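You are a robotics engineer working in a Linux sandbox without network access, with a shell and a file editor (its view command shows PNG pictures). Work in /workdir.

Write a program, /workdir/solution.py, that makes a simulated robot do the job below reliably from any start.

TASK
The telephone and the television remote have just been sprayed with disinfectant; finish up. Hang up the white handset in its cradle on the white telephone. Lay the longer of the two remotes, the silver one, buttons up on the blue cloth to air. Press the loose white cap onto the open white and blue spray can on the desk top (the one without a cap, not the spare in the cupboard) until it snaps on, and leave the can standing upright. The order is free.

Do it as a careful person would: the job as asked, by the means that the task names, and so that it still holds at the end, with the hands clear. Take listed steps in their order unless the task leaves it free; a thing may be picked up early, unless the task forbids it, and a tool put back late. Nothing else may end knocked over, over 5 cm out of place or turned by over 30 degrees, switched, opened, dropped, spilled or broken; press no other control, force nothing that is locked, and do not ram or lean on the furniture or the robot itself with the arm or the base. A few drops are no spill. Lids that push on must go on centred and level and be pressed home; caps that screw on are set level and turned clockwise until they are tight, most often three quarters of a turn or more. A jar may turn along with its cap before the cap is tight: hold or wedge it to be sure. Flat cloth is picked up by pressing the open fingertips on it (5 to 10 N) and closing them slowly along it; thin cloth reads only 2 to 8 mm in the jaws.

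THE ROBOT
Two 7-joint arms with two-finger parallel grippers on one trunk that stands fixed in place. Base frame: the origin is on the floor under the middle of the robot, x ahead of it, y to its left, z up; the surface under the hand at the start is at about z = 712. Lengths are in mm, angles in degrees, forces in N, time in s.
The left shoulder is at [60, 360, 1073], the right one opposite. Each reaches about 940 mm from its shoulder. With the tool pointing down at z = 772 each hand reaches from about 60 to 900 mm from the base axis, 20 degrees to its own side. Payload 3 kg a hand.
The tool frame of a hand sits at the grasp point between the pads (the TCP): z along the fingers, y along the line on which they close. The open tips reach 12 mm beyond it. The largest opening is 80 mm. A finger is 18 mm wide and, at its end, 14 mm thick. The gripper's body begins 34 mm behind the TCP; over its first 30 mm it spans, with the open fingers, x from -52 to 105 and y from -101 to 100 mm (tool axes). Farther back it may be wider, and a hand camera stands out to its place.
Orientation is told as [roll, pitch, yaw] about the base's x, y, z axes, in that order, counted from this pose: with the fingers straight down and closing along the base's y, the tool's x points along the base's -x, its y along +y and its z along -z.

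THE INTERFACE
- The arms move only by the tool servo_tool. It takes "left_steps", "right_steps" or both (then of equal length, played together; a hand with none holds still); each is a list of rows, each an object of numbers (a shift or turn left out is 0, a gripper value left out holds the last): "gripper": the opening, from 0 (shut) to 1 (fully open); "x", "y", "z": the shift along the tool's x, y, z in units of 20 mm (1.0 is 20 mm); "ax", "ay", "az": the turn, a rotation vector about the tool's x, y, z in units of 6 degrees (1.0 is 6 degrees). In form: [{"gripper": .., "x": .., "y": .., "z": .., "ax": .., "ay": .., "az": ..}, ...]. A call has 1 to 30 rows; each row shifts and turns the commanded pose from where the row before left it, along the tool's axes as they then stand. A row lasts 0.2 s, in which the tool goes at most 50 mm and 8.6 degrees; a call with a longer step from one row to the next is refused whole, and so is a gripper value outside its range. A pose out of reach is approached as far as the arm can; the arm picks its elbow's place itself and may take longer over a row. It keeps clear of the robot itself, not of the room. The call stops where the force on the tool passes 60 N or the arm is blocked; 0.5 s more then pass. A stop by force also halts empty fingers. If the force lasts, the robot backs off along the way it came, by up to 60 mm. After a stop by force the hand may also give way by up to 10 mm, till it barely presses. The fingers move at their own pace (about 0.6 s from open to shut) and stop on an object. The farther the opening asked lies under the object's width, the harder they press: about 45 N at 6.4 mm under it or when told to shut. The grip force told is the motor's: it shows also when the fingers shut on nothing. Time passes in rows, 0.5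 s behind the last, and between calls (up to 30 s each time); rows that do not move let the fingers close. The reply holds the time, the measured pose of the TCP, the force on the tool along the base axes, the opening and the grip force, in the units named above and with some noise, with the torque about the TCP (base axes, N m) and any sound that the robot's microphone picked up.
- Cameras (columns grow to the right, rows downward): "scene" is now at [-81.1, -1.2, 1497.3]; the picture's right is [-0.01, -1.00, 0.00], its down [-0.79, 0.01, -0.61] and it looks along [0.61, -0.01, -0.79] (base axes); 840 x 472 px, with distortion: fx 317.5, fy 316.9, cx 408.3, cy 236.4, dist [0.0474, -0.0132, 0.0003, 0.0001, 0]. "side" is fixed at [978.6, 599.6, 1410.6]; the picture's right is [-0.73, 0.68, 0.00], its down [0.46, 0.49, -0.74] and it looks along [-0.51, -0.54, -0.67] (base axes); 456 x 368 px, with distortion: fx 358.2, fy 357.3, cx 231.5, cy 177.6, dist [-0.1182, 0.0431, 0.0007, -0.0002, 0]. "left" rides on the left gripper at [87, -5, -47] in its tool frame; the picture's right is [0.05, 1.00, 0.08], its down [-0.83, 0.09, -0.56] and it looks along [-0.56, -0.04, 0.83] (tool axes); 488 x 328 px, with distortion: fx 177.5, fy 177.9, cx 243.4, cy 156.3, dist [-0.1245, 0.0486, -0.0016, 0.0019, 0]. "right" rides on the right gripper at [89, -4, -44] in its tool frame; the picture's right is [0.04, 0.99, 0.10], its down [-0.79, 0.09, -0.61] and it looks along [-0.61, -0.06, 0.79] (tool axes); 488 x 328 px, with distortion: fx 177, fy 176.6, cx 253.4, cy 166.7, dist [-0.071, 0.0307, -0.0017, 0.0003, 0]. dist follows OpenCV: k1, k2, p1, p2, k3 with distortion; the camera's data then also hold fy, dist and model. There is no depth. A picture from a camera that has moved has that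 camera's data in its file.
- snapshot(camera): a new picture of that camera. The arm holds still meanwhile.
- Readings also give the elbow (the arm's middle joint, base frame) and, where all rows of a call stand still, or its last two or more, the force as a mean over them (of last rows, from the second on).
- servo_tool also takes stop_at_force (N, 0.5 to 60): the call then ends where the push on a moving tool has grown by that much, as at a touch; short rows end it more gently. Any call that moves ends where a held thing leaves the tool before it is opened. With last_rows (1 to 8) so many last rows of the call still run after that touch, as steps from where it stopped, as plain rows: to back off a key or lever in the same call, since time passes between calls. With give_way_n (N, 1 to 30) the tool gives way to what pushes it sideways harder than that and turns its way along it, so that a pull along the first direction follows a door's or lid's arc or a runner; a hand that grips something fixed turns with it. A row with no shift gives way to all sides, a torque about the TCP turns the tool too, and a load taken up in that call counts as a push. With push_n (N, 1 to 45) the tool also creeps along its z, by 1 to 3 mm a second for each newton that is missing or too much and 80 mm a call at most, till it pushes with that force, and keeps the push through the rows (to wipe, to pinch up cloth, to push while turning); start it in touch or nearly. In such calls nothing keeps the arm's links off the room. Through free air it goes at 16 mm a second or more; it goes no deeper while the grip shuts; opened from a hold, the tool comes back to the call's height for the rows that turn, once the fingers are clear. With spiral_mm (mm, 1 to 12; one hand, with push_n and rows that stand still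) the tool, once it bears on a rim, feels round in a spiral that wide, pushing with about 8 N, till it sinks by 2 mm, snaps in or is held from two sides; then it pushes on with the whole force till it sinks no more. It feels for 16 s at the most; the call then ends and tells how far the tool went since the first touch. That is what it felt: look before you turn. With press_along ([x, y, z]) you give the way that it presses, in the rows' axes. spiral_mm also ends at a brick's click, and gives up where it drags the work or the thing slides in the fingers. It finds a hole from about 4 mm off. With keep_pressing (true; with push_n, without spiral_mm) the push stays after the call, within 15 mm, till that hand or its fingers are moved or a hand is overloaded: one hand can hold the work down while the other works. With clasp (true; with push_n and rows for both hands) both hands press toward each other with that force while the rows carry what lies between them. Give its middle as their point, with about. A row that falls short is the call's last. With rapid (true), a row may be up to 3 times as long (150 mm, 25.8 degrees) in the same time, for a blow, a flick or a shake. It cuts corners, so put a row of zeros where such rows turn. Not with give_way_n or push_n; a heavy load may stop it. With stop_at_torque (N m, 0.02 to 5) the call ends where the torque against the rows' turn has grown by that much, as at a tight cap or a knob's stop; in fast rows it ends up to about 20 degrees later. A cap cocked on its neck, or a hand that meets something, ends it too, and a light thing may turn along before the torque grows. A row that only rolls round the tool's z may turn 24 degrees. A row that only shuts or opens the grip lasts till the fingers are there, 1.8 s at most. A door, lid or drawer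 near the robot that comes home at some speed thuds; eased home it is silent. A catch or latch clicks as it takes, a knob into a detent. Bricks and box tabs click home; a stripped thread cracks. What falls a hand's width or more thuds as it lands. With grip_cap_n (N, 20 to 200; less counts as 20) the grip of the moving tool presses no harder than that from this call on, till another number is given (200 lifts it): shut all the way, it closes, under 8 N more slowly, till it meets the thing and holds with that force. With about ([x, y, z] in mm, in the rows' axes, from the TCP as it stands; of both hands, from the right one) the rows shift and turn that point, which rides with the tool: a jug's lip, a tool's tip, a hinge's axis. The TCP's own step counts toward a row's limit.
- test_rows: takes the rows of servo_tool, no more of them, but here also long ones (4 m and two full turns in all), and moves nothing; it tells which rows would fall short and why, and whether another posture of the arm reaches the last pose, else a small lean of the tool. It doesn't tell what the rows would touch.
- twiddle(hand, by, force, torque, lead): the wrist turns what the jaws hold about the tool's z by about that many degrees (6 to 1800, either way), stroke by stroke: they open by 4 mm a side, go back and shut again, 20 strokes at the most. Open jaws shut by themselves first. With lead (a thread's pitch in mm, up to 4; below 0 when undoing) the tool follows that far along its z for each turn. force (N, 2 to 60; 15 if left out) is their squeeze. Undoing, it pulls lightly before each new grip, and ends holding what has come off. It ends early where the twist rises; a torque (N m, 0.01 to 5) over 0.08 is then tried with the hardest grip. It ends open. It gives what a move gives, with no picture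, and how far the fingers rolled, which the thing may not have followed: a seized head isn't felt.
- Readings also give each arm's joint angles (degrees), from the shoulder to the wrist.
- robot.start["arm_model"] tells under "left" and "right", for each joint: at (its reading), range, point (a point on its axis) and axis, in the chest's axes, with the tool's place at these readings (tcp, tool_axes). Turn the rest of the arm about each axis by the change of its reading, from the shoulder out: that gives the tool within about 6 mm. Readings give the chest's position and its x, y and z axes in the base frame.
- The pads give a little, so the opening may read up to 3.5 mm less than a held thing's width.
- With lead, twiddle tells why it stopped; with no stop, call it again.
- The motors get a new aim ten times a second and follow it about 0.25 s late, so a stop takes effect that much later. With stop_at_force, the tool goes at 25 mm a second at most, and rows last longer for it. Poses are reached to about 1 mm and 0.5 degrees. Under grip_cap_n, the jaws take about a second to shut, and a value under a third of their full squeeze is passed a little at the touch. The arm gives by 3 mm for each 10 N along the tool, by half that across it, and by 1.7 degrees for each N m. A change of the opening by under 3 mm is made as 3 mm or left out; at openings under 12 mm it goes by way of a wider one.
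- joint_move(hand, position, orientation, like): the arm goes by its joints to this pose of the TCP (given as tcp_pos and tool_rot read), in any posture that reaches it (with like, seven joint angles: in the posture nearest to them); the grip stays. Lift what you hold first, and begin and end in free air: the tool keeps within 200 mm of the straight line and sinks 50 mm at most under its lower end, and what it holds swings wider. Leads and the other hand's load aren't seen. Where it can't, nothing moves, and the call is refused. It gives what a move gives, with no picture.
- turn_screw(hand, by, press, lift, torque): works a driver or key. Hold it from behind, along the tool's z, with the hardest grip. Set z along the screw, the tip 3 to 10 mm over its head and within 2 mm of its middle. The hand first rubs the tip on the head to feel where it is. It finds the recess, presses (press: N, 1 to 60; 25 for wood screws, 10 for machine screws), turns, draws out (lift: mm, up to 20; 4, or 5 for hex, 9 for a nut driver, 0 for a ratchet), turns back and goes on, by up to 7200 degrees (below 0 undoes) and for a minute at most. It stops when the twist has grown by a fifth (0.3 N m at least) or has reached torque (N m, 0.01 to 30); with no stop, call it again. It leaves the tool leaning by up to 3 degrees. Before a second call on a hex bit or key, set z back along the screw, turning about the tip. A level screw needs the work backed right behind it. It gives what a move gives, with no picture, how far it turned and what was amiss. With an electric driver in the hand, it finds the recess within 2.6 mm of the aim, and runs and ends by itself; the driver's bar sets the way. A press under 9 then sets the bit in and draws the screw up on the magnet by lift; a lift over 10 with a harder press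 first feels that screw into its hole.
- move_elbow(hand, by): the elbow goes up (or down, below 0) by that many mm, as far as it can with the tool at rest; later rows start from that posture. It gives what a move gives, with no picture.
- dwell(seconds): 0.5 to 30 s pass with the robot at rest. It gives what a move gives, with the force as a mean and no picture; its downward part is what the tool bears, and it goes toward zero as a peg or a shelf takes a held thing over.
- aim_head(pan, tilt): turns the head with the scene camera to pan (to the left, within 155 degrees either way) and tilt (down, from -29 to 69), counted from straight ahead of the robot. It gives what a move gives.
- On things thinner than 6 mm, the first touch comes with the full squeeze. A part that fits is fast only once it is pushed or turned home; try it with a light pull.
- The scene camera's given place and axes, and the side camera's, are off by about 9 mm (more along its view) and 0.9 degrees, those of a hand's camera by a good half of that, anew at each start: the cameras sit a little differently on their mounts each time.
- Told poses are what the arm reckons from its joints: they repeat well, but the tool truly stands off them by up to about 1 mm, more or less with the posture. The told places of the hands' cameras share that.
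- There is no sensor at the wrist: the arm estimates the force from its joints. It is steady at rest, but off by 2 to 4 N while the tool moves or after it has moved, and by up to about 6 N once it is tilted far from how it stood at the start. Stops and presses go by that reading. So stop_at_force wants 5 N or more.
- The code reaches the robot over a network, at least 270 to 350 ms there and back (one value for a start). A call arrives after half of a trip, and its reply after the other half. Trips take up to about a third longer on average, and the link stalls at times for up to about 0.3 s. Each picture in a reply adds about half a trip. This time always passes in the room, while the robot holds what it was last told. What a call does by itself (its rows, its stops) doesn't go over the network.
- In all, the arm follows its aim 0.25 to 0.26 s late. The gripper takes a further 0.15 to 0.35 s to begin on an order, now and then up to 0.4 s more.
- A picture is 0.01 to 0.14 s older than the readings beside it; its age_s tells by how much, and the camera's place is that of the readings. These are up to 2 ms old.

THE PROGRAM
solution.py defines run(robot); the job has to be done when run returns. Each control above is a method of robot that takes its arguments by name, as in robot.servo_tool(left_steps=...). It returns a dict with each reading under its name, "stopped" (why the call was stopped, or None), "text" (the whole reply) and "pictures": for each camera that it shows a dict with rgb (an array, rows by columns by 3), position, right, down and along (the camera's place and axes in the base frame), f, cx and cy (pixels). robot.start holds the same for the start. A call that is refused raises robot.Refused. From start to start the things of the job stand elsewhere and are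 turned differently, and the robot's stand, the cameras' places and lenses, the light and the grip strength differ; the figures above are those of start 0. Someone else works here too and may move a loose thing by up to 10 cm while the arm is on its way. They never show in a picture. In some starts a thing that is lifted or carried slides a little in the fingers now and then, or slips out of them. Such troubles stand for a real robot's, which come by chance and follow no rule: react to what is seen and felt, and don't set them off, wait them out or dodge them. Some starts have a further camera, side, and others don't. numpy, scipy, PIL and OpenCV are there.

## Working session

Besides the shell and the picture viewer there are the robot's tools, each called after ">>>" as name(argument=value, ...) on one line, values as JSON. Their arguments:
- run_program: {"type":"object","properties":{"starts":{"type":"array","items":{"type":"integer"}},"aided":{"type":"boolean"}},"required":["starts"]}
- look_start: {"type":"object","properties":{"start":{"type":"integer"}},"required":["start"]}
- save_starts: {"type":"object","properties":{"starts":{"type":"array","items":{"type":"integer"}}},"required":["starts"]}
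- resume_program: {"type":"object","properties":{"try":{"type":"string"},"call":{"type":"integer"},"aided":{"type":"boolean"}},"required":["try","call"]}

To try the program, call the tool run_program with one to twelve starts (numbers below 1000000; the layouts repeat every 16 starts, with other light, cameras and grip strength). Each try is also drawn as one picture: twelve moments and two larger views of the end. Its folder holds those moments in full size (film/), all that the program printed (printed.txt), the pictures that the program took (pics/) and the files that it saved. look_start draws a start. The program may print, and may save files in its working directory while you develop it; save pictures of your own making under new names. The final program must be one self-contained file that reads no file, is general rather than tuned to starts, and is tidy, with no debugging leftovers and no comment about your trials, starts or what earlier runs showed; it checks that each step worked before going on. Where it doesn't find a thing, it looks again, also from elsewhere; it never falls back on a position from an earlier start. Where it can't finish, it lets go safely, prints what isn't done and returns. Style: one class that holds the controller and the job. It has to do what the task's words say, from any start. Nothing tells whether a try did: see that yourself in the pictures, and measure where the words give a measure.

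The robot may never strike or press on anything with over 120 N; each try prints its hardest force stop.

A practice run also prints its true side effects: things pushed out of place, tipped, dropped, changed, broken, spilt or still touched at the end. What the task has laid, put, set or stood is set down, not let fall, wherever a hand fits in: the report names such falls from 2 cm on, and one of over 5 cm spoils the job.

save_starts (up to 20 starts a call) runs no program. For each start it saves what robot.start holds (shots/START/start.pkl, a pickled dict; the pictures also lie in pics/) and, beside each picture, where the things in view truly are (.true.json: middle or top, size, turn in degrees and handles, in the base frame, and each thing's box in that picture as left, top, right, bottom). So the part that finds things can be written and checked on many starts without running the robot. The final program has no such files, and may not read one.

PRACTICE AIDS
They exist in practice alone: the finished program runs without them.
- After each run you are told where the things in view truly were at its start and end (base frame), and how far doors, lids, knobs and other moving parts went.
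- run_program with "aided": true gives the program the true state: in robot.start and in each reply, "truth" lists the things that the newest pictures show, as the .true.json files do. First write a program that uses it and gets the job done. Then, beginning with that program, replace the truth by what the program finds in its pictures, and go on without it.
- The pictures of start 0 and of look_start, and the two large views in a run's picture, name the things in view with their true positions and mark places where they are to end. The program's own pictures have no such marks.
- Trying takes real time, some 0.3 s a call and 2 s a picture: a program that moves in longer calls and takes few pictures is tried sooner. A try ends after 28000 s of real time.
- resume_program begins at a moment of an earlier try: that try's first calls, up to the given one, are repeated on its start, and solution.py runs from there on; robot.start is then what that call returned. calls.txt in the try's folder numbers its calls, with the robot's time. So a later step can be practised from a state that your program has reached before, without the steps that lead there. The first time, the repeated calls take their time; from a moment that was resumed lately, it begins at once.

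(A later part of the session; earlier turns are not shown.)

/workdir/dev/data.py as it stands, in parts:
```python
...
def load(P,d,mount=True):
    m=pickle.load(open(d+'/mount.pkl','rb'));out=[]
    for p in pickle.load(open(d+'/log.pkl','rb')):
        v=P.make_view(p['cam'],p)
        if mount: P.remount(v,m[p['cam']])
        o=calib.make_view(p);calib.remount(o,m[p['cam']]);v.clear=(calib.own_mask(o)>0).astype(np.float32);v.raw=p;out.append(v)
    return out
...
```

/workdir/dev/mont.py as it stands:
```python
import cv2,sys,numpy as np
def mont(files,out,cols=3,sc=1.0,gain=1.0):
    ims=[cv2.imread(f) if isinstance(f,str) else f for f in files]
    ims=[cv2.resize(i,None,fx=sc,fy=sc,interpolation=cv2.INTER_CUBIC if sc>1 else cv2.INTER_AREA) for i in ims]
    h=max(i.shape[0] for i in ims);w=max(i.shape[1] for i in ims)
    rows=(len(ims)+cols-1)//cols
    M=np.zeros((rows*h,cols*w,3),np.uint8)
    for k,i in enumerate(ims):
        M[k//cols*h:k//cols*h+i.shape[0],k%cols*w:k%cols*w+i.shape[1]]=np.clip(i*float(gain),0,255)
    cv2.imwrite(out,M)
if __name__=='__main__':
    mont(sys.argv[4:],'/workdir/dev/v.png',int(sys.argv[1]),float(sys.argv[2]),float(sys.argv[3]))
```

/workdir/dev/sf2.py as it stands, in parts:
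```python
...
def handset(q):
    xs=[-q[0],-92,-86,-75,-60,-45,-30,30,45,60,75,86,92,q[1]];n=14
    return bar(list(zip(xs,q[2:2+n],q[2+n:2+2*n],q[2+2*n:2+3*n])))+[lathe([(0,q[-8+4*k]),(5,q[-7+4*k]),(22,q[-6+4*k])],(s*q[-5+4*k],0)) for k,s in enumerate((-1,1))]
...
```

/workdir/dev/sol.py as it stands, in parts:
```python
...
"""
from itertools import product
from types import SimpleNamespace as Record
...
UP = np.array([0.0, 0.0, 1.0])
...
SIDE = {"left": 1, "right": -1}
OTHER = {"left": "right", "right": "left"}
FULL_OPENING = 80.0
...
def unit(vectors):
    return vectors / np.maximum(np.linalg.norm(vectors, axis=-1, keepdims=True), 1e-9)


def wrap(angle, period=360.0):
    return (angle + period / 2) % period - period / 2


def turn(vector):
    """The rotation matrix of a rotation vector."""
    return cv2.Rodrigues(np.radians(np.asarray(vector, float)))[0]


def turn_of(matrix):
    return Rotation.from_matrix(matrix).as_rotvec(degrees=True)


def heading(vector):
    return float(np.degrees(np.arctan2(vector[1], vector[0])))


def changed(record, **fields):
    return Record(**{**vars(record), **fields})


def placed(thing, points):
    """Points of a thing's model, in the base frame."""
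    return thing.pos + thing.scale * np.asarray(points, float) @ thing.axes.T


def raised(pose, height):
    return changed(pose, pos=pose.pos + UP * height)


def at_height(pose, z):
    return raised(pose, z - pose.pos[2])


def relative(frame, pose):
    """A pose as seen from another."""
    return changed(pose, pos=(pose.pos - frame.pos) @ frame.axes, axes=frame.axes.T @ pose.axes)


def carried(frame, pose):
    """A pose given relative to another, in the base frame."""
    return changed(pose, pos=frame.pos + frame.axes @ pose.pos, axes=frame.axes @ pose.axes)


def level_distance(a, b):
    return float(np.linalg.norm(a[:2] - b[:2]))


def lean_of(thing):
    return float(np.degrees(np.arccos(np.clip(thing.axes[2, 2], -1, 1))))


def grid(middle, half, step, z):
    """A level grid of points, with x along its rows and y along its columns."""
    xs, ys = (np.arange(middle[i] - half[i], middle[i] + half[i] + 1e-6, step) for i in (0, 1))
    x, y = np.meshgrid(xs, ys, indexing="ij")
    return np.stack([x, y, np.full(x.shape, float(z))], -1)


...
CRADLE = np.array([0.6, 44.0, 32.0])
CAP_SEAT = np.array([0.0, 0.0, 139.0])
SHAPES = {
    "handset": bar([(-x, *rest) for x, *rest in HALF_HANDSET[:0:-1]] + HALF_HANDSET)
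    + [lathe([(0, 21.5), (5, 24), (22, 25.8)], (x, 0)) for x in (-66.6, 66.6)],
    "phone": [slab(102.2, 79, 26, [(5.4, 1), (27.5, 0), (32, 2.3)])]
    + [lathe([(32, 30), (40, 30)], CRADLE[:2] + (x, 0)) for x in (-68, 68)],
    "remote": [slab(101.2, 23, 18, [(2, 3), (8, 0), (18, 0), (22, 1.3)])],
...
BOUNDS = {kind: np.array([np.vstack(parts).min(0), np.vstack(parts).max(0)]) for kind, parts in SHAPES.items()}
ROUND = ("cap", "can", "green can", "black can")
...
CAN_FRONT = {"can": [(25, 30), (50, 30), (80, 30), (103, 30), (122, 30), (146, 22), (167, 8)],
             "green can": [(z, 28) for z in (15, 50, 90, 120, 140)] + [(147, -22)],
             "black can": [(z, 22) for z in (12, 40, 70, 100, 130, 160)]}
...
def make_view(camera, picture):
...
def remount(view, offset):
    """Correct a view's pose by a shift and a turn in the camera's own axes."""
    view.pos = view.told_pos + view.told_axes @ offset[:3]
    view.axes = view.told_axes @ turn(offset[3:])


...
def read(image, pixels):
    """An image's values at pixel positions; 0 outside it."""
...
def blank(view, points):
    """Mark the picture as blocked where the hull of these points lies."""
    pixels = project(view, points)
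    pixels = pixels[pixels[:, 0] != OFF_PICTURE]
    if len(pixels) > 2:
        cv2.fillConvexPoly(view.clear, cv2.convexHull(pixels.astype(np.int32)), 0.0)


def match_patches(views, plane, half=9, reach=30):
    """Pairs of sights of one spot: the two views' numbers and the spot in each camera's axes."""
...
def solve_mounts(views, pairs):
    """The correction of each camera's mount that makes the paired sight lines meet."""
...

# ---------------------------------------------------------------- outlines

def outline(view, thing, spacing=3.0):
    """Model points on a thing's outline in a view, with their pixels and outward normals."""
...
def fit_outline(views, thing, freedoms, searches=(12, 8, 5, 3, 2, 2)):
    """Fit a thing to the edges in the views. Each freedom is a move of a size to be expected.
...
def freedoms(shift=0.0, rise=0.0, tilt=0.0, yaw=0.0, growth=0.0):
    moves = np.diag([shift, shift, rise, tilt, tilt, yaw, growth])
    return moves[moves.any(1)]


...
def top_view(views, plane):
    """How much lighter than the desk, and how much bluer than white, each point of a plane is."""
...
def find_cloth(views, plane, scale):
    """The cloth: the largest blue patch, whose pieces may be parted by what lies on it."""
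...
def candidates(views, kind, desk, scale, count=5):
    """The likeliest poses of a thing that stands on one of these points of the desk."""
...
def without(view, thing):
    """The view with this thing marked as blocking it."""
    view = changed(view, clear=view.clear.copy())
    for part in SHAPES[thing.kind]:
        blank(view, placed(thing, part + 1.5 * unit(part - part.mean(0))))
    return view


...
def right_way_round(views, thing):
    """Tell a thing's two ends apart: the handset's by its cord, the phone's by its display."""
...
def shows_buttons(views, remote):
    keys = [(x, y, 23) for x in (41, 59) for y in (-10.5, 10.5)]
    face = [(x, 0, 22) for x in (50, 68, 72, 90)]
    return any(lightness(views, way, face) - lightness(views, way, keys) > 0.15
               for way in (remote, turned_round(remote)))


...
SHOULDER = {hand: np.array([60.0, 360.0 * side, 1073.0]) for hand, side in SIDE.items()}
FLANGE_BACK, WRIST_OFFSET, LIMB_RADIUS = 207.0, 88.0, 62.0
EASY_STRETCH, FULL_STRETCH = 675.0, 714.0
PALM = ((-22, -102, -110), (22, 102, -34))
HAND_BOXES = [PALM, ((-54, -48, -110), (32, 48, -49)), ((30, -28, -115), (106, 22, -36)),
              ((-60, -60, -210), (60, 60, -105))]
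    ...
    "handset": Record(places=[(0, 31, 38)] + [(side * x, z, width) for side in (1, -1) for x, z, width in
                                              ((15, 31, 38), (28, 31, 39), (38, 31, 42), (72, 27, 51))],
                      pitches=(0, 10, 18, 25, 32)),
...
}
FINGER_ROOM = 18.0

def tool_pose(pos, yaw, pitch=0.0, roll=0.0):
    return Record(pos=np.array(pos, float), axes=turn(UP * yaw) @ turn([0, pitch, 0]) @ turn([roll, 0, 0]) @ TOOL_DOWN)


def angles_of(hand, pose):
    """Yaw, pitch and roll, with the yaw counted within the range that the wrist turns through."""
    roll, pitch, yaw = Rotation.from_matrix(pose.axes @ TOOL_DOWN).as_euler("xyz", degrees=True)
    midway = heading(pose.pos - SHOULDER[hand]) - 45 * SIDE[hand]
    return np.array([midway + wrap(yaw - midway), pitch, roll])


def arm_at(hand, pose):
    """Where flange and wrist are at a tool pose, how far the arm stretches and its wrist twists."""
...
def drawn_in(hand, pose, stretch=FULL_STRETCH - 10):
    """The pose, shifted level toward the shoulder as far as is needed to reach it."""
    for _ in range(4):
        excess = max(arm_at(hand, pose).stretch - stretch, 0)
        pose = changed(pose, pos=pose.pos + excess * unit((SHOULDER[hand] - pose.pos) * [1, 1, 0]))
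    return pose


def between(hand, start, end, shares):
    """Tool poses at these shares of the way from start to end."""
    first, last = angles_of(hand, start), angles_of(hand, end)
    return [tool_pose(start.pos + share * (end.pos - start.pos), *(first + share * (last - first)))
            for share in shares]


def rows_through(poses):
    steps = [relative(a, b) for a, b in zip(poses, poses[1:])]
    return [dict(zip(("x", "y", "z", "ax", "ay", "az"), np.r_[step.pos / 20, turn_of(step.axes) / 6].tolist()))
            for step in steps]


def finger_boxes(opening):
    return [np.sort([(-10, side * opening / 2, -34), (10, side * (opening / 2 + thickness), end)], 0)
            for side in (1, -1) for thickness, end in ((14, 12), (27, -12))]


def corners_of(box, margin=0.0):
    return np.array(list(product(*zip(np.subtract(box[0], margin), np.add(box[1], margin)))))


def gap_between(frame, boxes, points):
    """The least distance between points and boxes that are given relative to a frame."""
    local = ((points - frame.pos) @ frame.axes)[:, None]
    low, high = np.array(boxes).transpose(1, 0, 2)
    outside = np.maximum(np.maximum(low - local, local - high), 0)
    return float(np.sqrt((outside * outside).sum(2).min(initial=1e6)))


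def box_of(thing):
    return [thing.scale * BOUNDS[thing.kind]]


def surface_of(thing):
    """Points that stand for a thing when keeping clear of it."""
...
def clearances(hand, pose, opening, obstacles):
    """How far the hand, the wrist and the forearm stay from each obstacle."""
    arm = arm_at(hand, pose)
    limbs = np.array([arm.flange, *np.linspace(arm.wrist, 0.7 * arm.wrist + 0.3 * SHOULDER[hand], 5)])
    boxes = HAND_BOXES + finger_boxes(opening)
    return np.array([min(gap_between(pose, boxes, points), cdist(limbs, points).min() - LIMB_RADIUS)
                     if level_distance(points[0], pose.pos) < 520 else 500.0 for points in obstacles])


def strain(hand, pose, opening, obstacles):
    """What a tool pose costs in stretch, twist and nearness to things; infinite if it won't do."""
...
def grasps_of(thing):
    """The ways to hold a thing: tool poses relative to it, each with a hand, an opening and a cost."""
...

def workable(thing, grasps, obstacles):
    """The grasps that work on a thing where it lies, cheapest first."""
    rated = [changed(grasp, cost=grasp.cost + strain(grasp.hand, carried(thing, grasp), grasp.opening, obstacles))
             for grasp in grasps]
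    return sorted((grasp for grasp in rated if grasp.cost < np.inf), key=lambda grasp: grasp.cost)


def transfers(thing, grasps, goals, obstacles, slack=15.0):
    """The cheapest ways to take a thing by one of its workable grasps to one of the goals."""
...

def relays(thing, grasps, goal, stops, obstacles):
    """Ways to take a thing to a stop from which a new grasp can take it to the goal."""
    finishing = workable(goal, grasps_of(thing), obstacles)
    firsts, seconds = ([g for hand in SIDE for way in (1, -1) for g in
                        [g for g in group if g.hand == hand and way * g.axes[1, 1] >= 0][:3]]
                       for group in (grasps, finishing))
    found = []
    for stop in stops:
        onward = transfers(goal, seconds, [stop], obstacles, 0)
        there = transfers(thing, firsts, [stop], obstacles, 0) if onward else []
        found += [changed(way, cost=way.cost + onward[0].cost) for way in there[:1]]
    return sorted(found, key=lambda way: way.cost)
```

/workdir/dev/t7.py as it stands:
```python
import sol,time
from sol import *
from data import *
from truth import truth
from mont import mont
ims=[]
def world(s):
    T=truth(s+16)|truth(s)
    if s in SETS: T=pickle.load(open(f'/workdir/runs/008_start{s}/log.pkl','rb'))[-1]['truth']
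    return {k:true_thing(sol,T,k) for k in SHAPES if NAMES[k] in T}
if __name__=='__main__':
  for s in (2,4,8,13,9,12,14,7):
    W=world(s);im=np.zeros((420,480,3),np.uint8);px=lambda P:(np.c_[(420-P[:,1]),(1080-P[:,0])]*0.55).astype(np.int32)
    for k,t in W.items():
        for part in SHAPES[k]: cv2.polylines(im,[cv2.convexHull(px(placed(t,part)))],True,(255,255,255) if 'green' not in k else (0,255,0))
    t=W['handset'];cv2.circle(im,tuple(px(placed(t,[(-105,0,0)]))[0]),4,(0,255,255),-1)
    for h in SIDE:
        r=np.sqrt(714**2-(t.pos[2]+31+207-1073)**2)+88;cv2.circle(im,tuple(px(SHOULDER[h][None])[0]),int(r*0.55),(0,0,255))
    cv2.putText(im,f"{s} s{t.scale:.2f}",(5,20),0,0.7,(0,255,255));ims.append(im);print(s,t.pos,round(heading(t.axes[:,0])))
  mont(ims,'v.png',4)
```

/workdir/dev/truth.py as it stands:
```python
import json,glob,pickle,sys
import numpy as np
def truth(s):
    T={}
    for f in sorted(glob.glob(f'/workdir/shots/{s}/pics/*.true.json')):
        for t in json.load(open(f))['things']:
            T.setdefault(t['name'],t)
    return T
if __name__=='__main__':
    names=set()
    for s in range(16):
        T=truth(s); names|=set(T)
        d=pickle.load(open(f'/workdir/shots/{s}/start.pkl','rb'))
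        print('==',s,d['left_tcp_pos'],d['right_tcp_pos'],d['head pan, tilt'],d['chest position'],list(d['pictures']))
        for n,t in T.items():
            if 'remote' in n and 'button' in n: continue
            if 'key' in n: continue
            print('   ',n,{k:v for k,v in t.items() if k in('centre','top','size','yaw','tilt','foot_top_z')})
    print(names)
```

```bash
cd /workdir/dev
python3 - <<'E'
s=open('p3.py').read()
s=s.replace("FLANGE_BACK, WRIST_OFFSET, LIMB_RADIUS = 207.0, 88.0, 62.0","FLANGE_BACK, WRIST_OFFSET, FOREARM_OFFSET, LIMB_RADIUS = 207.0, 88.0, 62.0, 54.0")
s=s.replace('''((15, 31, 38), (28, 31, 39), (38, 31, 42), (72, 27, 51))],''','''((15, 31, 38), (28, 31, 39), (38, 31, 42))],''')
s=s.replace('''    limbs = np.array([arm.flange, *np.linspace(arm.wrist, 0.7 * arm.wrist + 0.3 * SHOULDER[hand], 5)])
''','''    forearm = np.linspace(arm.wrist, 0.7 * arm.wrist + 0.3 * SHOULDER[hand], 6)
    inner_side = SIDE[hand] * unit(np.cross(arm.wrist - arm.flange, pose.axes[:, 2]))
    limbs = np.vstack([arm.flange, (arm.flange + arm.wrist) / 2, forearm, forearm + FOREARM_OFFSET * inner_side])
''')
i=s.index('def workable')
s=s[:i]+'''def presses_on(handset):
    """The ways to press fingertips on the handset's back, so as to slide it; in the form of grasps."""
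    top = BOUNDS["handset"][1, 2] * handset.scale + FINGERTIP
    places = [*product((0, -25, 25), (90, 270), [46]), *product((-62, 62), (0, 180), [0])]
    return [changed(tool_pose([x * handset.scale, 0, top], yaw, pitch), hand=hand, width=None, opening=opening,
                    cost=12 + (pitch / 20) ** 2 + (x / 20) ** 2)
            for hand, (x, yaw, opening), pitch in product(SIDE, places, (0, 5, 10, 20, 30, 40, 48))]


'''+s[i:]
s=s.replace("FINGER_ROOM = 18.0","FINGER_ROOM, FINGERTIP = 18.0, 12.0").replace("((14, 12), (27, -12))","((14, FINGERTIP), (27, -FINGERTIP))")
i=s.index('def relays')
s=s[:i]+'''def varied(grasps, each):
    """The first few grasps for each hand, each way round and each part of the thing."""
    groups = {}
    for grasp in grasps:
        groups.setdefault((grasp.hand, *np.round(grasp.axes[:2, 1]), round(grasp.pos[0] / 45)), []).append(grasp)
    return sorted((grasp for group in groups.values() for grasp in group[:each]), key=lambda grasp: grasp.cost)


def relays(thing, firsts, stops, goal, obstacles):
    """Ways to take a thing to a stop from which a new grasp can take it on toward the goal."""
    seconds = []
    for grasp in grasps_of(thing):
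        finish = strain(grasp.hand, carried(goal, grasp), grasp.opening, obstacles)
        seconds.append(changed(grasp, cost=grasp.cost + min(finish, 50)))
    seconds = varied(sorted(seconds, key=lambda grasp: grasp.cost), 2)
    found, best = [], np.inf
    for stop in sorted(stops, key=lambda stop: stop.cost):
        if not firsts or stop.cost + firsts[0].cost + seconds[0].cost > best + 10:
            break
        for onward in workable(stop, seconds, obstacles)[:1]:
            if stop.cost + firsts[0].cost + onward.cost < best + 10:
                found += transfers(thing, firsts, [changed(stop, cost=stop.cost + onward.cost)], obstacles, 0)[:1]
                best = min([way.cost for way in found], default=np.inf)
    return found


def way_is_clear(hand, start, end, held, opening, obstacles, margin):
    """Whether the hand and what it moves stay clear of the obstacles between two tool poses."""
    everything = np.vstack(obstacles)
    for pose in between(hand, start, end, np.linspace(0, 1, 21)):
        pose = drawn_in(hand, pose, FULL_STRETCH)
        if min(*clearances(hand, pose, opening, obstacles),
               gap_between(carried(pose, held), box_of(held), everything)) < margin:
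            return False
    return True
'''
open('p3.py','w').write(s)
E
cat > p4.py <<'E'


# ---------------------------------------------------------------- the job

STEPS = {"handset": "hanging up the handset", "cap": "capping the spray can",
         "remote": "laying the remote on the cloth"}
BASE_OF = {"handset": "phone", "cap": "can", "remote": "cloth"}
SEATS = {"phone": CRADLE, "can": CAP_SEAT, "cloth": BOUNDS["cloth"][1] * UP}
PARKED = {hand: tool_pose([330, 600 * side, 1150], 0) for hand, side in SIDE.items()}
SURVEY = [(-80, 260, 0, 10), (90, 220, -90, 25), (70, 20, -175, 35), (-120, 20, -60, 0)]  # x, y, yaw, pitch
TRIES = 7


class DeskJob:
    """The controller and the job. A step that goes wrong raises RuntimeError and is tried anew."""

    def __init__(self, robot):
        self.robot = robot
        self.now = robot.start
        self.heard = ""
        self.mounts = {}
        self.desk, self.scale = 750.0, 1.06
        self.middle = np.array([650.0, 0.0, self.desk])
        self.things = {}
        self.clutter = np.zeros((0, 3))
        self.load = None

    def run(self):
        undone = list(STEPS)
        if self.keep_trying(self.get_bearings, 2):
            undone = [kind for kind in STEPS if not self.keep_trying(partial(self.work_on, kind), TRIES)]
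        self.withdraw()
        print("Not done: " + "; ".join(STEPS[kind] for kind in undone) if undone else "All done.")

    def keep_trying(self, step, tries):
        """Repeat a step till it reports success. It is told whether the try before went wrong."""
        troubled = False
        for _ in range(tries):
            try:
                if step(troubled):
                    return True
                troubled = False
            except (RuntimeError, self.robot.Refused) as trouble:
                print(f"Trouble: {trouble}")
                self.withdraw()
                troubled = True
        return False

    # ------------------------------------------------------------ moving

    def call(self, control, **arguments):
        self.now = getattr(self.robot, control)(**arguments)
        self.heard += f" {self.now.get('heard') or ''}"
        if self.load and self.now[f"{self.load.hand}_gripper_width"] < 10:
            kind, self.load = self.load.held.kind, None
            raise RuntimeError(f"the {kind} slipped out of the fingers")

    def pose(self, hand):
        return tool_pose(self.now[f"{hand}_tcp_pos"], *self.now[f"{hand}_tool_rot"][::-1])

    def travel_height(self):
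        return self.desk + BOUNDS["can"][1, 2] * self.scale + 75

    def move(self, hand, goal, step=45.0, touch=None):
        """Go to a pose in rows of at most step mm. With touch, stop at that force and return True."""
        start = self.pose(hand)
        swing = np.linalg.norm(angles_of(hand, goal) - angles_of(hand, start))
        count = max(np.linalg.norm(goal.pos - start.pos) / step, swing / 7.5)
        shares = np.linspace(0, 1, int(count * (1 if touch else 1.5)) + 2)
        poses = between(hand, start, goal, shares if touch else shares ** 2 * (3 - 2 * shares))
        rows = rows_through([start, *(drawn_in(hand, pose, FULL_STRETCH + 1) for pose in poses[1:])])
        for first in range(0, len(rows), 30):
            self.call("servo_tool", **{f"{hand}_steps": rows[first:first + 30]},
                      **({"stop_at_force": touch} if touch else {}))
            if self.now["stopped"]:
                if touch and "as much as was asked" in self.now["stopped"]:
                    return True
                raise RuntimeError(self.now["stopped"])
        self.call("dwell", seconds=0.5)
        miss = relative(drawn_in(hand, goal, FULL_STRETCH + 1), self.pose(hand))
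        if np.linalg.norm(miss.pos) > 12 or np.linalg.norm(turn_of(miss.axes)) > 5:
            raise RuntimeError(f"the {hand} hand did not get where it was sent")
        return False

    def ease_to(self, hand, goal):
        """Go to a pose among the things, where nothing should be touched on the way."""
        if self.move(hand, goal, step=10, touch=10):
            raise RuntimeError(f"the {hand} hand met something on its way")

    def rise(self, hand):
        if self.pose(hand).pos[2] < self.travel_height() - 10:
            self.move(hand, at_height(self.pose(hand), self.travel_height()), step=30)

    def travel(self, hand, goal):
        """Take the empty hand over the things to a high pose, with the other hand out of the way."""
        self.park(OTHER[hand])
        self.rise(hand)
        self.move(hand, drawn_in(hand, goal))

    def park(self, hand):
        if np.linalg.norm(self.pose(hand).pos - PARKED[hand].pos) > 20:
            self.rise(hand)
            self.move(hand, PARKED[hand])

    def set_opening(self, hand, opening):
        self.call("servo_tool", **{f"{hand}_steps": [{"gripper": min(opening / FULL_OPENING, 1.0)}]})

    def press(self, hand, force, rows=({"z": 0.0},) * 3):
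        """Push straight down with this force, through the rows."""
        down = self.pose(hand).axes.T @ -UP
        self.call("servo_tool", **{f"{hand}_steps": list(rows)}, push_n=force, press_along=down.tolist())

    def can_follow(self, hand, waypoints):
        poses = [self.pose(hand)]
        for waypoint in waypoints:
            legs = between(hand, poses[-1], waypoint, np.linspace(0.2, 1, 5))
            poses += [drawn_in(hand, pose, FULL_STRETCH + 1) for pose in legs]
        return "fall short" not in self.robot.test_rows(**{f"{hand}_steps": rows_through(poses)})["text"]

    def withdraw(self):
        """Put back whatever is still held, and park both hands."""
        for action in (self.put_back, self.let_go, *(partial(self.park, hand) for hand in [*SIDE] * 2)):
            try:
                action()
            except (RuntimeError, self.robot.Refused) as trouble:
                print(f"Trouble while withdrawing: {trouble}")

    # ------------------------------------------------------------ looking

    def look(self, camera):
        """A new view, with the robot's own parts masked."""
        view = make_view(camera, self.robot.snapshot(camera=camera)["pictures"][camera])
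        remount(view, self.mounts.get(camera, np.zeros(6)))
        for hand in SIDE:
            pose = self.pose(hand)
            boxes = finger_boxes(self.now[f"{hand}_gripper_width"]) + ([PALM] if hand == camera else HAND_BOXES)
            for box in boxes:
                blank(view, pose.pos + box_points(box, 1.5 if self.mounts else 6) @ pose.axes.T)
            if hand != camera:
                arm = arm_at(hand, pose)
                joints = [arm.flange, arm.wrist, self.now[f"{hand}_elbow"], SHOULDER[hand]]
                for ends in zip(joints, joints[1:]):
                    blank(view, np.vstack([box_points((end, end), 65) for end in ends]))
        return view

    def head_view(self, point):
        self.call("aim_head", pan=heading(point), tilt=47.0)
        self.call("dwell", seconds=0.5)
        return self.look("scene")

    def hand_view(self, hand, point, swing=0.0):
        """A view of a point from above, with the camera swung round it by this angle."""
        yaw = heading(point - SHOULDER[hand]) - SIDE[hand] * swing
        above = tool_pose(point - 30 * turn(UP * yaw)[:, 0], yaw, 15)
        self.travel(hand, drawn_in(hand, at_height(above, self.travel_height() + 15), EASY_STRETCH + 20))
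        return self.look(hand)

    def views_of(self, point):
        """Views of a point from three sides by the nearer hand, and one from the head."""
        hand = min(SIDE, key=lambda hand: max(level_distance(point, SHOULDER[hand]), 800)
                   + 0.1 * level_distance(point, self.pose(hand).pos))
        views = [self.hand_view(hand, point, swing) for swing in (110, 30, -60)]
        return views + [self.head_view(point)]

    def survey_views(self):
        for hand in SIDE:
            self.park(hand)
        views = [self.head_view(self.middle)]
        centre = np.array([340 + 0.4 * self.middle[0], 0.7 * self.middle[1], self.travel_height() + 15])
        for (hand, side), (x, y, yaw, pitch) in product(SIDE.items(), SURVEY):
            self.travel(hand, tool_pose(centre + [x, side * y, 0], side * yaw, pitch))
            views.append(self.look(hand))
        return views

    def whole_desk(self, step=4.0):
        return grid(self.middle, (400, 640), step, self.desk)

    def spot_cloth(self):
        """Find the cloth from the head and from a hand; the two sight lines give its height."""
        sights = []
        for aside in (0, 300, -300):
            head = self.head_view(self.middle + [0, aside, 0])
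            cloth = find_cloth([head], self.whole_desk(), self.scale)
            if cloth:
                hand = self.hand_view("left", cloth.pos + [60, 100 + aside / 4, 0], 70)
                again = find_cloth([hand], grid(cloth.pos, (300, 300), 4, self.desk), self.scale)
                if again:
                    sights = [(head.pos, cloth.pos), (hand.pos, again.pos)]
                    break
                self.park("left")
        if not sights:
            raise RuntimeError("the blue cloth is not to be seen")
        across = [np.eye(3) - np.outer(unit(end - eye), unit(end - eye)) for eye, end in sights]
        return np.linalg.solve(sum(across), sum(matrix @ eye for matrix, (eye, _) in zip(across, sights)))

    def get_bearings(self, _troubled):
        """Measure the cameras' mounts, the desk's height and the workplace's scale; find the things."""
        for hand in SIDE:
            self.park(hand)
        cloth = self.spot_cloth()
        self.middle, self.desk = cloth + [200, -150, 0], float(np.clip(cloth[2], 620, 870))
        views = self.survey_views()
        pairs = match_patches(views, self.whole_desk(1.5) + UP * 12)
        if len(pairs) < 60:
            raise RuntimeError("the cameras' pictures don't match up")
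        self.mounts = solve_mounts(views, pairs)
        self.desk = lowest_level(views, pairs, self.desk)
        sized = [self.find(kind, views, self.whole_desk(), growth=0.05) for kind in ("handset", "phone", "cap")]
        if not any(sized):
            raise RuntimeError("none of the white things is to be seen")
        self.scale = float(np.median([thing.scale for thing in sized if thing]))
        self.take_stock(views, [*STEPS, *BASE_OF.values()])
        print("DEBUG", cloth, self.desk, self.scale, [(t.pos[2], t.scale) for t in sized if t])
        return True

    def take_stock(self, views, kinds):
        """Find these things anywhere on the desk, along with what stands and lies in the way."""
        desk = self.whole_desk()
        for kind in kinds:
            self.things[kind] = self.find(kind, views, desk)
        self.things["green can"] = next(iter(candidates(views, "green can", desk, self.scale)), None)
        known = [thing for thing in self.things.values() if thing and thing.kind != "black can"]
        for number, can in enumerate(candidates(views, "black can", desk, self.scale)):
            apart = all(gap_between(thing, box_of(thing), can.pos[None]) > 60 for thing in known)
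            self.things[f"black can {number}"] = can if apart and can.likeness > 0.12 else None
        light, _ = top_view(views, desk + UP * 8)
        self.clutter = desk[binary_opening(light > 0.35, iterations=4)][::5] + UP * 8

    def find(self, kind, views, area, growth=0.0):
        """Search an area of the desk for a thing; None if it isn't there."""
        if kind == "cloth":
            return find_cloth(views, area, self.scale)
        moves = freedoms(shift=10, rise=0.7, yaw=0 if kind in ROUND else 5, growth=growth)
        fits = [fit_outline(views, guess, moves) for guess in candidates(views, kind, area, self.scale)]
        best = max(fits, key=lambda fit: fit.support * np.sqrt(fit.likeness), default=None)
        print("DEBUG find", kind, [(f.pos.round(1).tolist(), round(f.support, 2), round(float(f.likeness), 2)) for f in fits if f is best or f.support > 0.35])
        if best is None or best.support < 0.47:
            return None
        return fit_outline(views, right_way_round(views, best), moves, (3, 2))

    def follow(self, thing, views, support=0.45):
        """A thing's pose anew, if the views show it about where it was; else None."""
        if thing.kind == "cloth":
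            return find_cloth(views, grid(thing.pos, (260, 260), 4, self.desk), self.scale)
        spatial = len(views) > 1
        fit = fit_outline(views, thing, freedoms(shift=3, rise=1.5 * spatial, tilt=0.7 * spatial,
                                                 yaw=0 if thing.kind in ROUND else 1.5), (8, 5, 3, 2, 2))
        print("DEBUG follow", thing.kind, fit.pos.round(1), (fit.pos - thing.pos).round(1), round(heading(fit.axes[:, 0]), 1), "lean", round(lean_of(fit), 1), round(fit.support, 2), fit.seen)
        return fit if fit.support > support else None

    def locate(self, *kinds):
        """Look afresh at these things; search nearby, then the whole desk, for any that has gone."""
        views, aim = [], None
        for kind in kinds:
            last, found = self.things.get(kind), None
            if last:
                if aim is None or level_distance(aim, last.pos) > 120:
                    views, aim = self.views_of(last.pos), last.pos
                found = self.follow(last, views) or self.find(kind, views, grid(last.pos, (230, 230), 4, self.desk))
            self.things[kind] = found
            if not found:
                views, aim = self.survey_views(), None
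                self.take_stock(views, [kind])
            if not self.things[kind]:
                raise RuntimeError(f"the {kind} is not to be seen")
            if kind == "remote":
                self.things[kind].buttons_up = shows_buttons(views, self.things[kind])
            views = [without(view, self.things[kind]) for view in views]

    # ------------------------------------------------------------ planning

    def obstacles(self, kind):
        return [surface_of(thing) for thing in self.things.values() if thing and thing.kind not in (kind, "cloth")]

    def goals_of(self, thing):
        """The poses in which a thing may end, each with a cost."""
        base = levelled(self.things[BASE_OF[thing.kind]])
        seat = changed(thing, pos=placed(base, SEATS[base.kind]), axes=base.axes, cost=0.0, base=base.kind)
        if thing.kind == "handset":
            return [seat]
        if thing.kind == "cap":
            return [changed(seat, axes=turn(UP * yaw)) for yaw in range(0, 360, 20)]
        for hand in SIDE:
            self.park(hand)
        around = grid(base.pos + [80, 0, 0], (160, 200), 4, self.desk + 10)
        light, blue = top_view([self.head_view(base.pos)], around)
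        cord = around[(light > 0.45) & (blue < 0.15)]
        cord = cord[[gap_between(thing, box_of(thing), point[None]) > 15 for point in cord]]
        goals = []
        for x, y, yaw in product((0, -14, 14), (0, -14, 14), range(0, 360, 15)):
            goal = changed(seat, pos=seat.pos + [x, y, 0], axes=base.axes @ turn(UP * yaw))
            crowding = max(20 - gap_between(goal, box_of(goal), cord), 0)
            goal.cost = (x * x + y * y) / 60 + (wrap(yaw - 45, 90) / 30) ** 2 + (crowding / 3) ** 2
            goals.append(goal)
        return sorted(goals, key=lambda goal: goal.cost)

    def stops_for(self, handset, seat, obstacles):
        """Poses on the bare desk, among the things and within the cord's reach, to leave the handset in."""
        socket = placed(self.things["phone"], CORD_SOCKET)
        slack = max(level_distance(socket, placed(handset, CORD_PLUG)), 330 * self.scale)
        cans = np.array([thing.pos for thing in self.things.values() if thing and thing.kind in CAN_FRONT])
        clutter = self.clutter[[gap_between(handset, box_of(handset), point[None]) > 30 for point in self.clutter]]
        taken = np.vstack([*obstacles, clutter, surface_of(self.things["cloth"] or handset)])
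        spread = np.vstack([surface_of(self.things[kind]) for kind in [*STEPS, *BASE_OF.values()] if self.things[kind]])
        region = cv2.convexHull(spread[:, :2].astype(np.float32))
        stops = []
        for pos, yaw in product(grid(handset.pos, (330, 390), 30, self.desk).reshape(-1, 3), range(0, 360, 20)):
            stop = changed(handset, pos=pos, axes=turn(UP * yaw) @ handset.axes, base=None)
            cord = np.linspace(socket, placed(stop, CORD_PLUG), 15)
            if (cv2.pointPolygonTest(region, pos[:2], False) > 0 and level_distance(cord[0], cord[-1]) < slack
                    and cdist(cord, cans.reshape(-1, 3)).min(initial=500) > 55
                    and gap_between(stop, box_of(stop), taken) > 12):
                left_to_turn = np.linalg.norm(turn_of(relative(seat, stop).axes))
                stop.cost = (12 + (level_distance(pos, handset.pos) + level_distance(pos, seat.pos)) / 60
                             + (left_to_turn / 45) ** 2)
                stops.append(stop)
        return stops

    def plan(self, kind):
        """The next move of a thing: to its goal, or else to a better place to take it from."""
        thing, obstacles = levelled(self.things[kind]), self.obstacles(kind)
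        goals, grasps = self.goals_of(thing), workable(thing, grasps_of(thing), obstacles)
        ways = transfers(thing, grasps, goals, obstacles)
        if kind == "handset" and not (ways and ways[0].cost < 30):
            stops = self.stops_for(thing, goals[0], obstacles)
            everything = np.vstack(obstacles)
            near = [stop for stop in stops if level_distance(stop.pos, thing.pos) < 220
                    and stop.axes[:, 0] @ thing.axes[:, 0] > 0.4 and slides_freely(thing, stop, everything)]
            ways += relays(thing, varied(grasps, 2), stops, goals[0], obstacles)
            ways += relays(thing, workable(thing, presses_on(thing), obstacles), near, goals[0], obstacles)
        for way in sorted(ways, key=lambda way: way.cost)[:60]:
            grasp = way.grasp
            start, end = carried(thing, grasp), carried(way.goal, grasp)
            high = [at_height(pose, self.travel_height()) for pose in (start, end)]
            if grasp.width:
                waypoints = [high[0], start, *high, end]
            elif way_is_clear(grasp.hand, start, end, relative(grasp, relative(thing, thing)), 46, obstacles, 3):
                waypoints = [high[0], start, end, high[1]]
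            else:
                continue
            self.park(OTHER[grasp.hand])
            ok = self.can_follow(grasp.hand, waypoints)
            print("DEBUG plan", kind, ok, grasp.hand, "cost", round(way.cost), "at", grasp.pos.round(), grasp.width, angles_of(grasp.hand, start).round(), angles_of(grasp.hand, end).round(), "to", way.goal.pos.round(), way.goal.base, round(arm_at(grasp.hand, start).stretch), round(arm_at(grasp.hand, end).stretch))
            if ok:
                return way
        raise RuntimeError(f"neither hand has a free way to move the {kind}")

    # ------------------------------------------------------------ handling

    def work_on(self, kind, troubled):
        """Make one move toward a step's end, look at the outcome, and tell whether the step is done."""
        base = BASE_OF[kind]
        if troubled or not (self.things[kind] and self.things[base] and self.things[kind].sure):
            self.locate(kind, base)
            if self.is_done(kind):
                return True
        way = self.plan(kind)
        self.approach(kind, way.grasp)
        if way.grasp.width:
            self.take(kind, way.grasp)
            self.put(way.goal)
        else:
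            self.slide(kind, way)
        self.locate(*([kind, base] if way.goal.base else [kind]))
        return self.is_done(kind)

    def is_done(self, kind):
        thing, base = self.things[kind], levelled(self.things[BASE_OF[kind]])
        off = thing.pos - placed(base, SEATS[base.kind])
        print("DEBUG done?", kind, off.round(1), round(lean_of(thing), 1), getattr(thing, "home", None), getattr(thing, "buttons_up", None))
        if np.hypot(*off[:2]) > (35 if kind == "remote" else 6) or abs(off[2]) > 5 or lean_of(thing) > 5:
            return False
        return thing.buttons_up if kind == "remote" else getattr(thing, "home", False)

    def approach(self, kind, grasp):
        """Bring the hand to just over a grasp, checking on the way that the thing is still there."""
        hand = grasp.hand
        self.travel(hand, at_height(carried(levelled(self.things[kind]), grasp), self.travel_height()))
        self.set_opening(hand, grasp.opening)
        for height in (90, 35, 22):
            seen = self.follow(self.things[kind], [self.look(hand)], 0.35)
            if not seen:
                raise RuntimeError(f"the {kind} is no longer where it was")
            self.things[kind] = seen
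            self.ease_to(hand, raised(carried(levelled(seen), grasp), height))

    def slide(self, kind, way):
        """Draw a thing over the desk under the fingertips."""
        hand = way.grasp.hand
        if not self.move(hand, raised(carried(levelled(self.things[kind]), way.grasp), -6), step=3, touch=5):
            raise RuntimeError(f"the fingertips missed the {kind}")
        start = self.pose(hand)
        end = at_height(carried(way.goal, way.grasp), start.pos[2])
        self.press(hand, 9, rows_through(between(hand, start, end, np.linspace(0, 1, 31))))
        self.things[kind] = way.goal
        self.rise(hand)
        self.set_opening(hand, FULL_OPENING)

    def take(self, kind, grasp):
        hand, thing = grasp.hand, levelled(self.things[kind])
        self.ease_to(hand, carried(thing, grasp))
        self.set_opening(hand, 0)
        held = relative(self.pose(hand), thing)
        self.load = Record(hand=hand, opening=grasp.opening, held=changed(held, pos=held.pos * [1, 0, 1]),
                           origin=changed(thing, base=None))
        print("DEBUG take", kind, self.now[f"{hand}_gripper_width"], round(grasp.width, 1), self.now[f"{hand}_finger_force"], relative(carried(thing, grasp), self.pose(hand)).pos.round(1))
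        if abs(self.now[f"{hand}_gripper_width"] - grasp.width) > 6:
            self.let_go()
            raise RuntimeError(f"the fingers did not close properly on the {kind}")

    def let_go(self):
        if self.load:
            load, self.load = self.load, None
            self.things[load.held.kind] = carried(self.pose(load.hand), load.held)
            self.set_opening(load.hand, load.opening)
            self.move(load.hand, raised(self.pose(load.hand), 40), step=10)
            self.rise(load.hand)
            self.set_opening(load.hand, FULL_OPENING)

    def put_back(self):
        if self.load:
            self.put(self.load.origin)

    def tool_for(self, goal):
        """The tool pose that brings the held thing to this pose."""
        return carried(goal, relative(self.load.held, Record(pos=np.zeros(3), axes=np.eye(3))))

    def check_load(self, view):
        """Measure how the held thing now sits in the fingers."""
        tool = self.pose(self.load.hand)
        x, y, z = tool.axes.T
        still = np.zeros(3)
        moves = [np.r_[shift, spin, 0] for shift, spin in
                 ((4 * x, still), (0.8 * y, still), (4 * z, still), (still, 1.5 * y), (still, 0.7 * z))]
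        fits = []
        for along, out in product((0, -6, 6), (0, 6)):
            guess = carried(tool, changed(self.load.held, pos=self.load.held.pos + [along, 0, out]))
            fits.append(relative(tool, fit_outline([view], guess, moves, (5, 4, 3, 2, 2))))
        best = max(fits, key=lambda fit: fit.support - 0.01 * np.linalg.norm(fit.pos - self.load.held.pos))
        print("DEBUG load", (best.pos - self.load.held.pos).round(1), turn_of(best.axes @ self.load.held.axes.T).round(1), round(best.support, 2), round(fits[0].support, 2))
        if best.support > 0.4:
            self.load.held = best

    def carry_over(self, goal, clearance):
        """Lift the held thing as little as will clear everything, and carry it over its goal."""
        hand, held = self.load.hand, self.load.held
        start, end, obstacles = self.pose(hand), self.tool_for(goal), self.obstacles(held.kind)
        z = max(start.pos[2] + 45, end.pos[2] + clearance, self.desk + (150 if held.kind == "handset" else 0))
        while z < self.travel_height() and not way_is_clear(
                hand, at_height(start, z), at_height(end, z), held, self.load.opening, obstacles, 25):
            z += 15
        self.move(hand, raised(start, 30), step=8)
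        self.move(hand, at_height(start, z), step=20)
        self.move(hand, at_height(end, z), step=25)

    def line_up(self, goal, height):
        """Bring the held thing to this height over its goal, by a new look at both; returns the goal."""
        hand = self.load.hand
        view = self.look(hand)
        self.check_load(view)
        if goal.base == "can":
            before = self.things["can"]
            can = self.follow(before, [without(view, carried(self.pose(hand), self.load.held))], 0.3)
            if not can:
                raise RuntimeError("the can is no longer where it was")
            self.things["can"], goal = can, changed(goal, pos=goal.pos + can.pos - before.pos)
        self.ease_to(hand, self.tool_for(raised(goal, height)))
        return goal

    def put(self, goal):
        """Carry the held thing to a goal, set it down by touch, press it home and let go."""
        hand, kind = self.load.hand, self.load.held.kind
        last_look = 16 + (self.scale * (BOUNDS["can"][1, 2] - CAP_SEAT[2]) if goal.base == "can" else 8)
        self.carry_over(goal, last_look + 25)
        goal = self.line_up(goal, last_look + 10)
        for _ in range(3):
            goal = self.line_up(goal, last_look - 6)
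            self.heard = ""
            touched = self.move(hand, self.tool_for(raised(goal, -8)), step=2.5, touch=5)
            short = carried(self.pose(hand), self.load.held).pos[2] - goal.pos[2]
            if touched and short < 12:
                self.press(hand, 7)
                short = carried(self.pose(hand), self.load.held).pos[2] - goal.pos[2]
            print("DEBUG put", kind, touched, (carried(self.pose(hand), self.load.held).pos - goal.pos).round(1), self.now[f"{hand}_force"], self.heard.split())
            if touched and (short < 5 or "click" in self.heard):
                break
            self.move(hand, self.tool_for(raised(goal, max(short, 0) + last_look)), step=8)
        else:
            if goal.base in ("phone", "can"):
                raise RuntimeError(f"the {kind} does not go into its seat")
        if goal.base == "can":
            self.snap_on(hand)
        self.let_go()
        self.things[kind].home = ("snap" if kind == "cap" else "click") in self.heard

    def snap_on(self, hand):
        for force in (14, 20, 26, 32, 38, 45):
            if "snap" not in self.heard:
                self.press(hand, force)
                print("DEBUG press", force, self.pose(hand).pos, self.now[f"{hand}_force"], self.heard.split())


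def run(robot):
    DeskJob(robot).run()
E
python3 - <<'E'
s=open('p3.py').read()
i=s.index('def corners_of');j=s.index('def gap_between')
s=s[:i]+'''def box_points(box, margin):
    """A lattice of points that fills a box and a margin round it."""
    return np.array(list(product(*np.linspace(np.subtract(box[0], margin), np.add(box[1], margin), 7).T)))


'''+s[j:]
s+='''

def slides_freely(thing, stop, points):
    swing = wrap(heading(stop.axes[:, 0]) - heading(thing.axes[:, 0]))
    poses = [Record(pos=thing.pos + share * (stop.pos - thing.pos), axes=turn(UP * share * swing) @ thing.axes)
             for share in (0.2, 0.4, 0.6, 0.8)]
    return all(gap_between(pose, box_of(thing), points) > 8 for pose in poses)
'''
open('p3.py','w').write(s)
s=open('p1.py').read()
s=s.replace("from itertools import product","from functools import partial\nfrom itertools import product")
s=s.replace("SHAPES = {","CORD_SOCKET, CORD_PLUG = (-105, -12, 0), (-105, 0, 0)\nSHAPES = {",1)
s=s.replace('''def grid(middle''','''def levelled(thing):
    return changed(thing, axes=turn(UP * heading(thing.axes[:, 0])))


def grid(middle''')
s=s.replace('''

# ---------------------------------------------------------------- outlines''','''

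def lowest_level(views, pairs, guess):
    """The lowest height, near the guess, at which many paired sight lines meet."""
    feet, slopes = [], []
    for numbers, sights in ((pairs[:, 0], pairs[:, 2:5]), (pairs[:, 1], pairs[:, 5:])):
        eyes = np.array([views[int(n)].pos for n in numbers])
        rays = np.array([views[int(n)].axes @ sight for n, sight in zip(numbers, sights)])
        slopes.append(rays / rays[:, 2:])
        feet.append(eyes - slopes[-1] * eyes[:, 2:])
    spread = slopes[0] - slopes[1]
    heights = ((feet[1] - feet[0]) * spread).sum(1) / (spread * spread).sum(1)
    level = np.percentile([guess, *heights[abs(heights - guess) < 60]], 8)
    for width in (3, 2, 2, 1.5, 1.5):
        level = np.average(heights, weights=np.exp(-((heights - level) / width) ** 2) + 1e-30)
    return float(level)


# ---------------------------------------------------------------- outlines''')
open('p1.py','w').write(s)
E
cat > mk.sh <<'E'
#!/bin/sh
cd /workdir/dev; cat p[1-9].py > sol.py; cp sol.py ../solution.py
E
./mk.sh; python3 -c "import sol"; wc -l sol.py
```

```text
1232 sol.py
```

```bash
cd /workdir/dev && cat > t8.py <<'E'
import sol,time,sys
from sol import *
from t7 import world
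for s in map(int,sys.argv[1:]):
    W=world(s);j=DeskJob(Record(start={}));j.things={k:W.get(k) for k in SHAPES};j.desk=W['handset'].pos[2];j.scale=W['handset'].scale
    j.park=lambda h:0;j.can_follow=lambda h,w:True;print('==',s)
    for k in range(4):
        t=time.time()
        try: w=j.plan('handset')
        except RuntimeError as e: print(e);break
        j.things['handset']=w.goal
        if w.goal.base: break
        print('   hd',round(heading(w.goal.axes[:,0])),round(time.time()-t,1),'s')
E
python3 t8.py 2 3 4 7 8 9 11 12 13 14 15 | cut -c23-
```

```text
e left cost 61 at [27.  0. 59.] None [-195.   48.   -0.] [-155.   48.    0.] to [810. 213. 775.] None 703 572

e left cost 8 at [ 0.  0. 34.] 41.58490566037736 [-65.   0.   0.] [-179.    0.    0.] to [692. 112. 810.] phone 679 591

e right cost 25 at [ 0.  0. 31.] 38.477987421383645 [-14.   0.   0.] [-14.   0.   0.] to [708.  18. 713.] None 659 673

e left cost 3 at [ 0.  0. 31.] 38.477987421383645 [-14.   0.   0.] [1. 0. 0.] to [668. 325. 745.] phone 657 529

e right cost 54 at [-28.   0.  60.] None [209.  20.   0.] [209.  20.   0.] to [698. -39. 792.] None 686 563

e left cost 5 at [ 0.  0. 34.] 42.062893081761004 [-61.   0.   0.] [5. 0. 0.] to [798. 206. 827.] phone 666 666

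e right cost 19 at [ 0.  0. 34.] 41.82389937106918 [55.  0.  0.] [15.  0.  0.] to [714. -23. 782.] None 652 650

e left cost 1 at [ 0.  0. 34.] 41.82389937106918 [15.  0.  0.] [2. 0. 0.] to [768. 200. 817.] phone 672 638

e right cost 152 at [28.  0. 61.] None [166.   0.   0.] [206.   0.   0.] to [780. -28. 802.] None 706 705

e left cost 50 at [-28.   0.  61.] None [-154.    5.    0.] [-94.   5.   0.] to [780.  92. 802.] None 696 659

e left cost 7 at [-17.   0.  35.] 43.0188679245283 [-184.   18.    0.] [-181.   18.    0.] to [898. 290. 838.] phone 610 677

e right cost 47 at [41.  0. 34.] 45.43396226415094 [44.  0.  0.] [84.  0.  0.] to [689.  96. 770.] None 686 665

e left cost 29 at [ 0.  0. 34.] 41.10691823899371 [-96.   0.   0.] [-16.   0.   0.] to [629. 216. 770.] None 597 503

e left cost 7 at [-16.   0.  34.] 41.10691823899371 [-196.   10.    0.] [-183.   10.    0.] to [868. 236. 805.] phone 455 680

e right cost 41 at [ 0.  0. 56.] None [-74.  10.   0.] [-14.  10.   0.] to [695. -56. 718.] None 673 650

e left cost 8 at [ 0.  0. 32.] 38.716981132075475 [-104.    0.    0.] [-6.  0.  0.] to [759. 191. 751.] phone 681 637

e left cost 87 at [42.  0. 34.] 46.490566037735846 [-142.   10.    0.] [-82.  10.   0.] to [752. 208. 776.] None 704 653

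e left cost 41 at [17.  0. 34.] 42.062893081761004 [-82.   0.   0.] [-62.   0.   0.] to [722. 328. 776.] None 629 586

e left cost 36 at [ 0.  0. 34.] 42.062893081761004 [-62.   0.   0.] [-2.  0.  0.] to [692. 328. 776.] None 577 547

e left cost 18 at [-31.   0.  34.] 43.16981132075472 [-182.   32.    0.] [-185.   32.    0.] to [944. 336. 811.] phone 438 676

e left cost 28 at [-17.   0.  34.] 42.062893081761004 [-170.   25.    0.] [-177.   25.    0.] to [789. 170. 831.] phone 683 577

e left cost 49 at [31.  0. 35.] 43.41509433962264 [90. 25.  0.] [-10.  25.   0.] to [654. 330. 796.] None 652 633

e left cost 10 at [-17.   0.  35.] 42.30188679245283 [-190.   18.    0.] [-179.   18.    0.] to [906. 370. 832.] phone 437 683

e left cost 28 at [-28.   0.  31.] 38.509433962264154 [-90.  18.   0.] [-182.   18.    0.] to [687. 234. 721.] phone 692 490
```

```bash
cd /workdir/dev && sed -i 's/stop.cost = (12 + (level/stop.cost = (22 + (level/' p4.py && ./mk.sh
```

```text
(no output)
```

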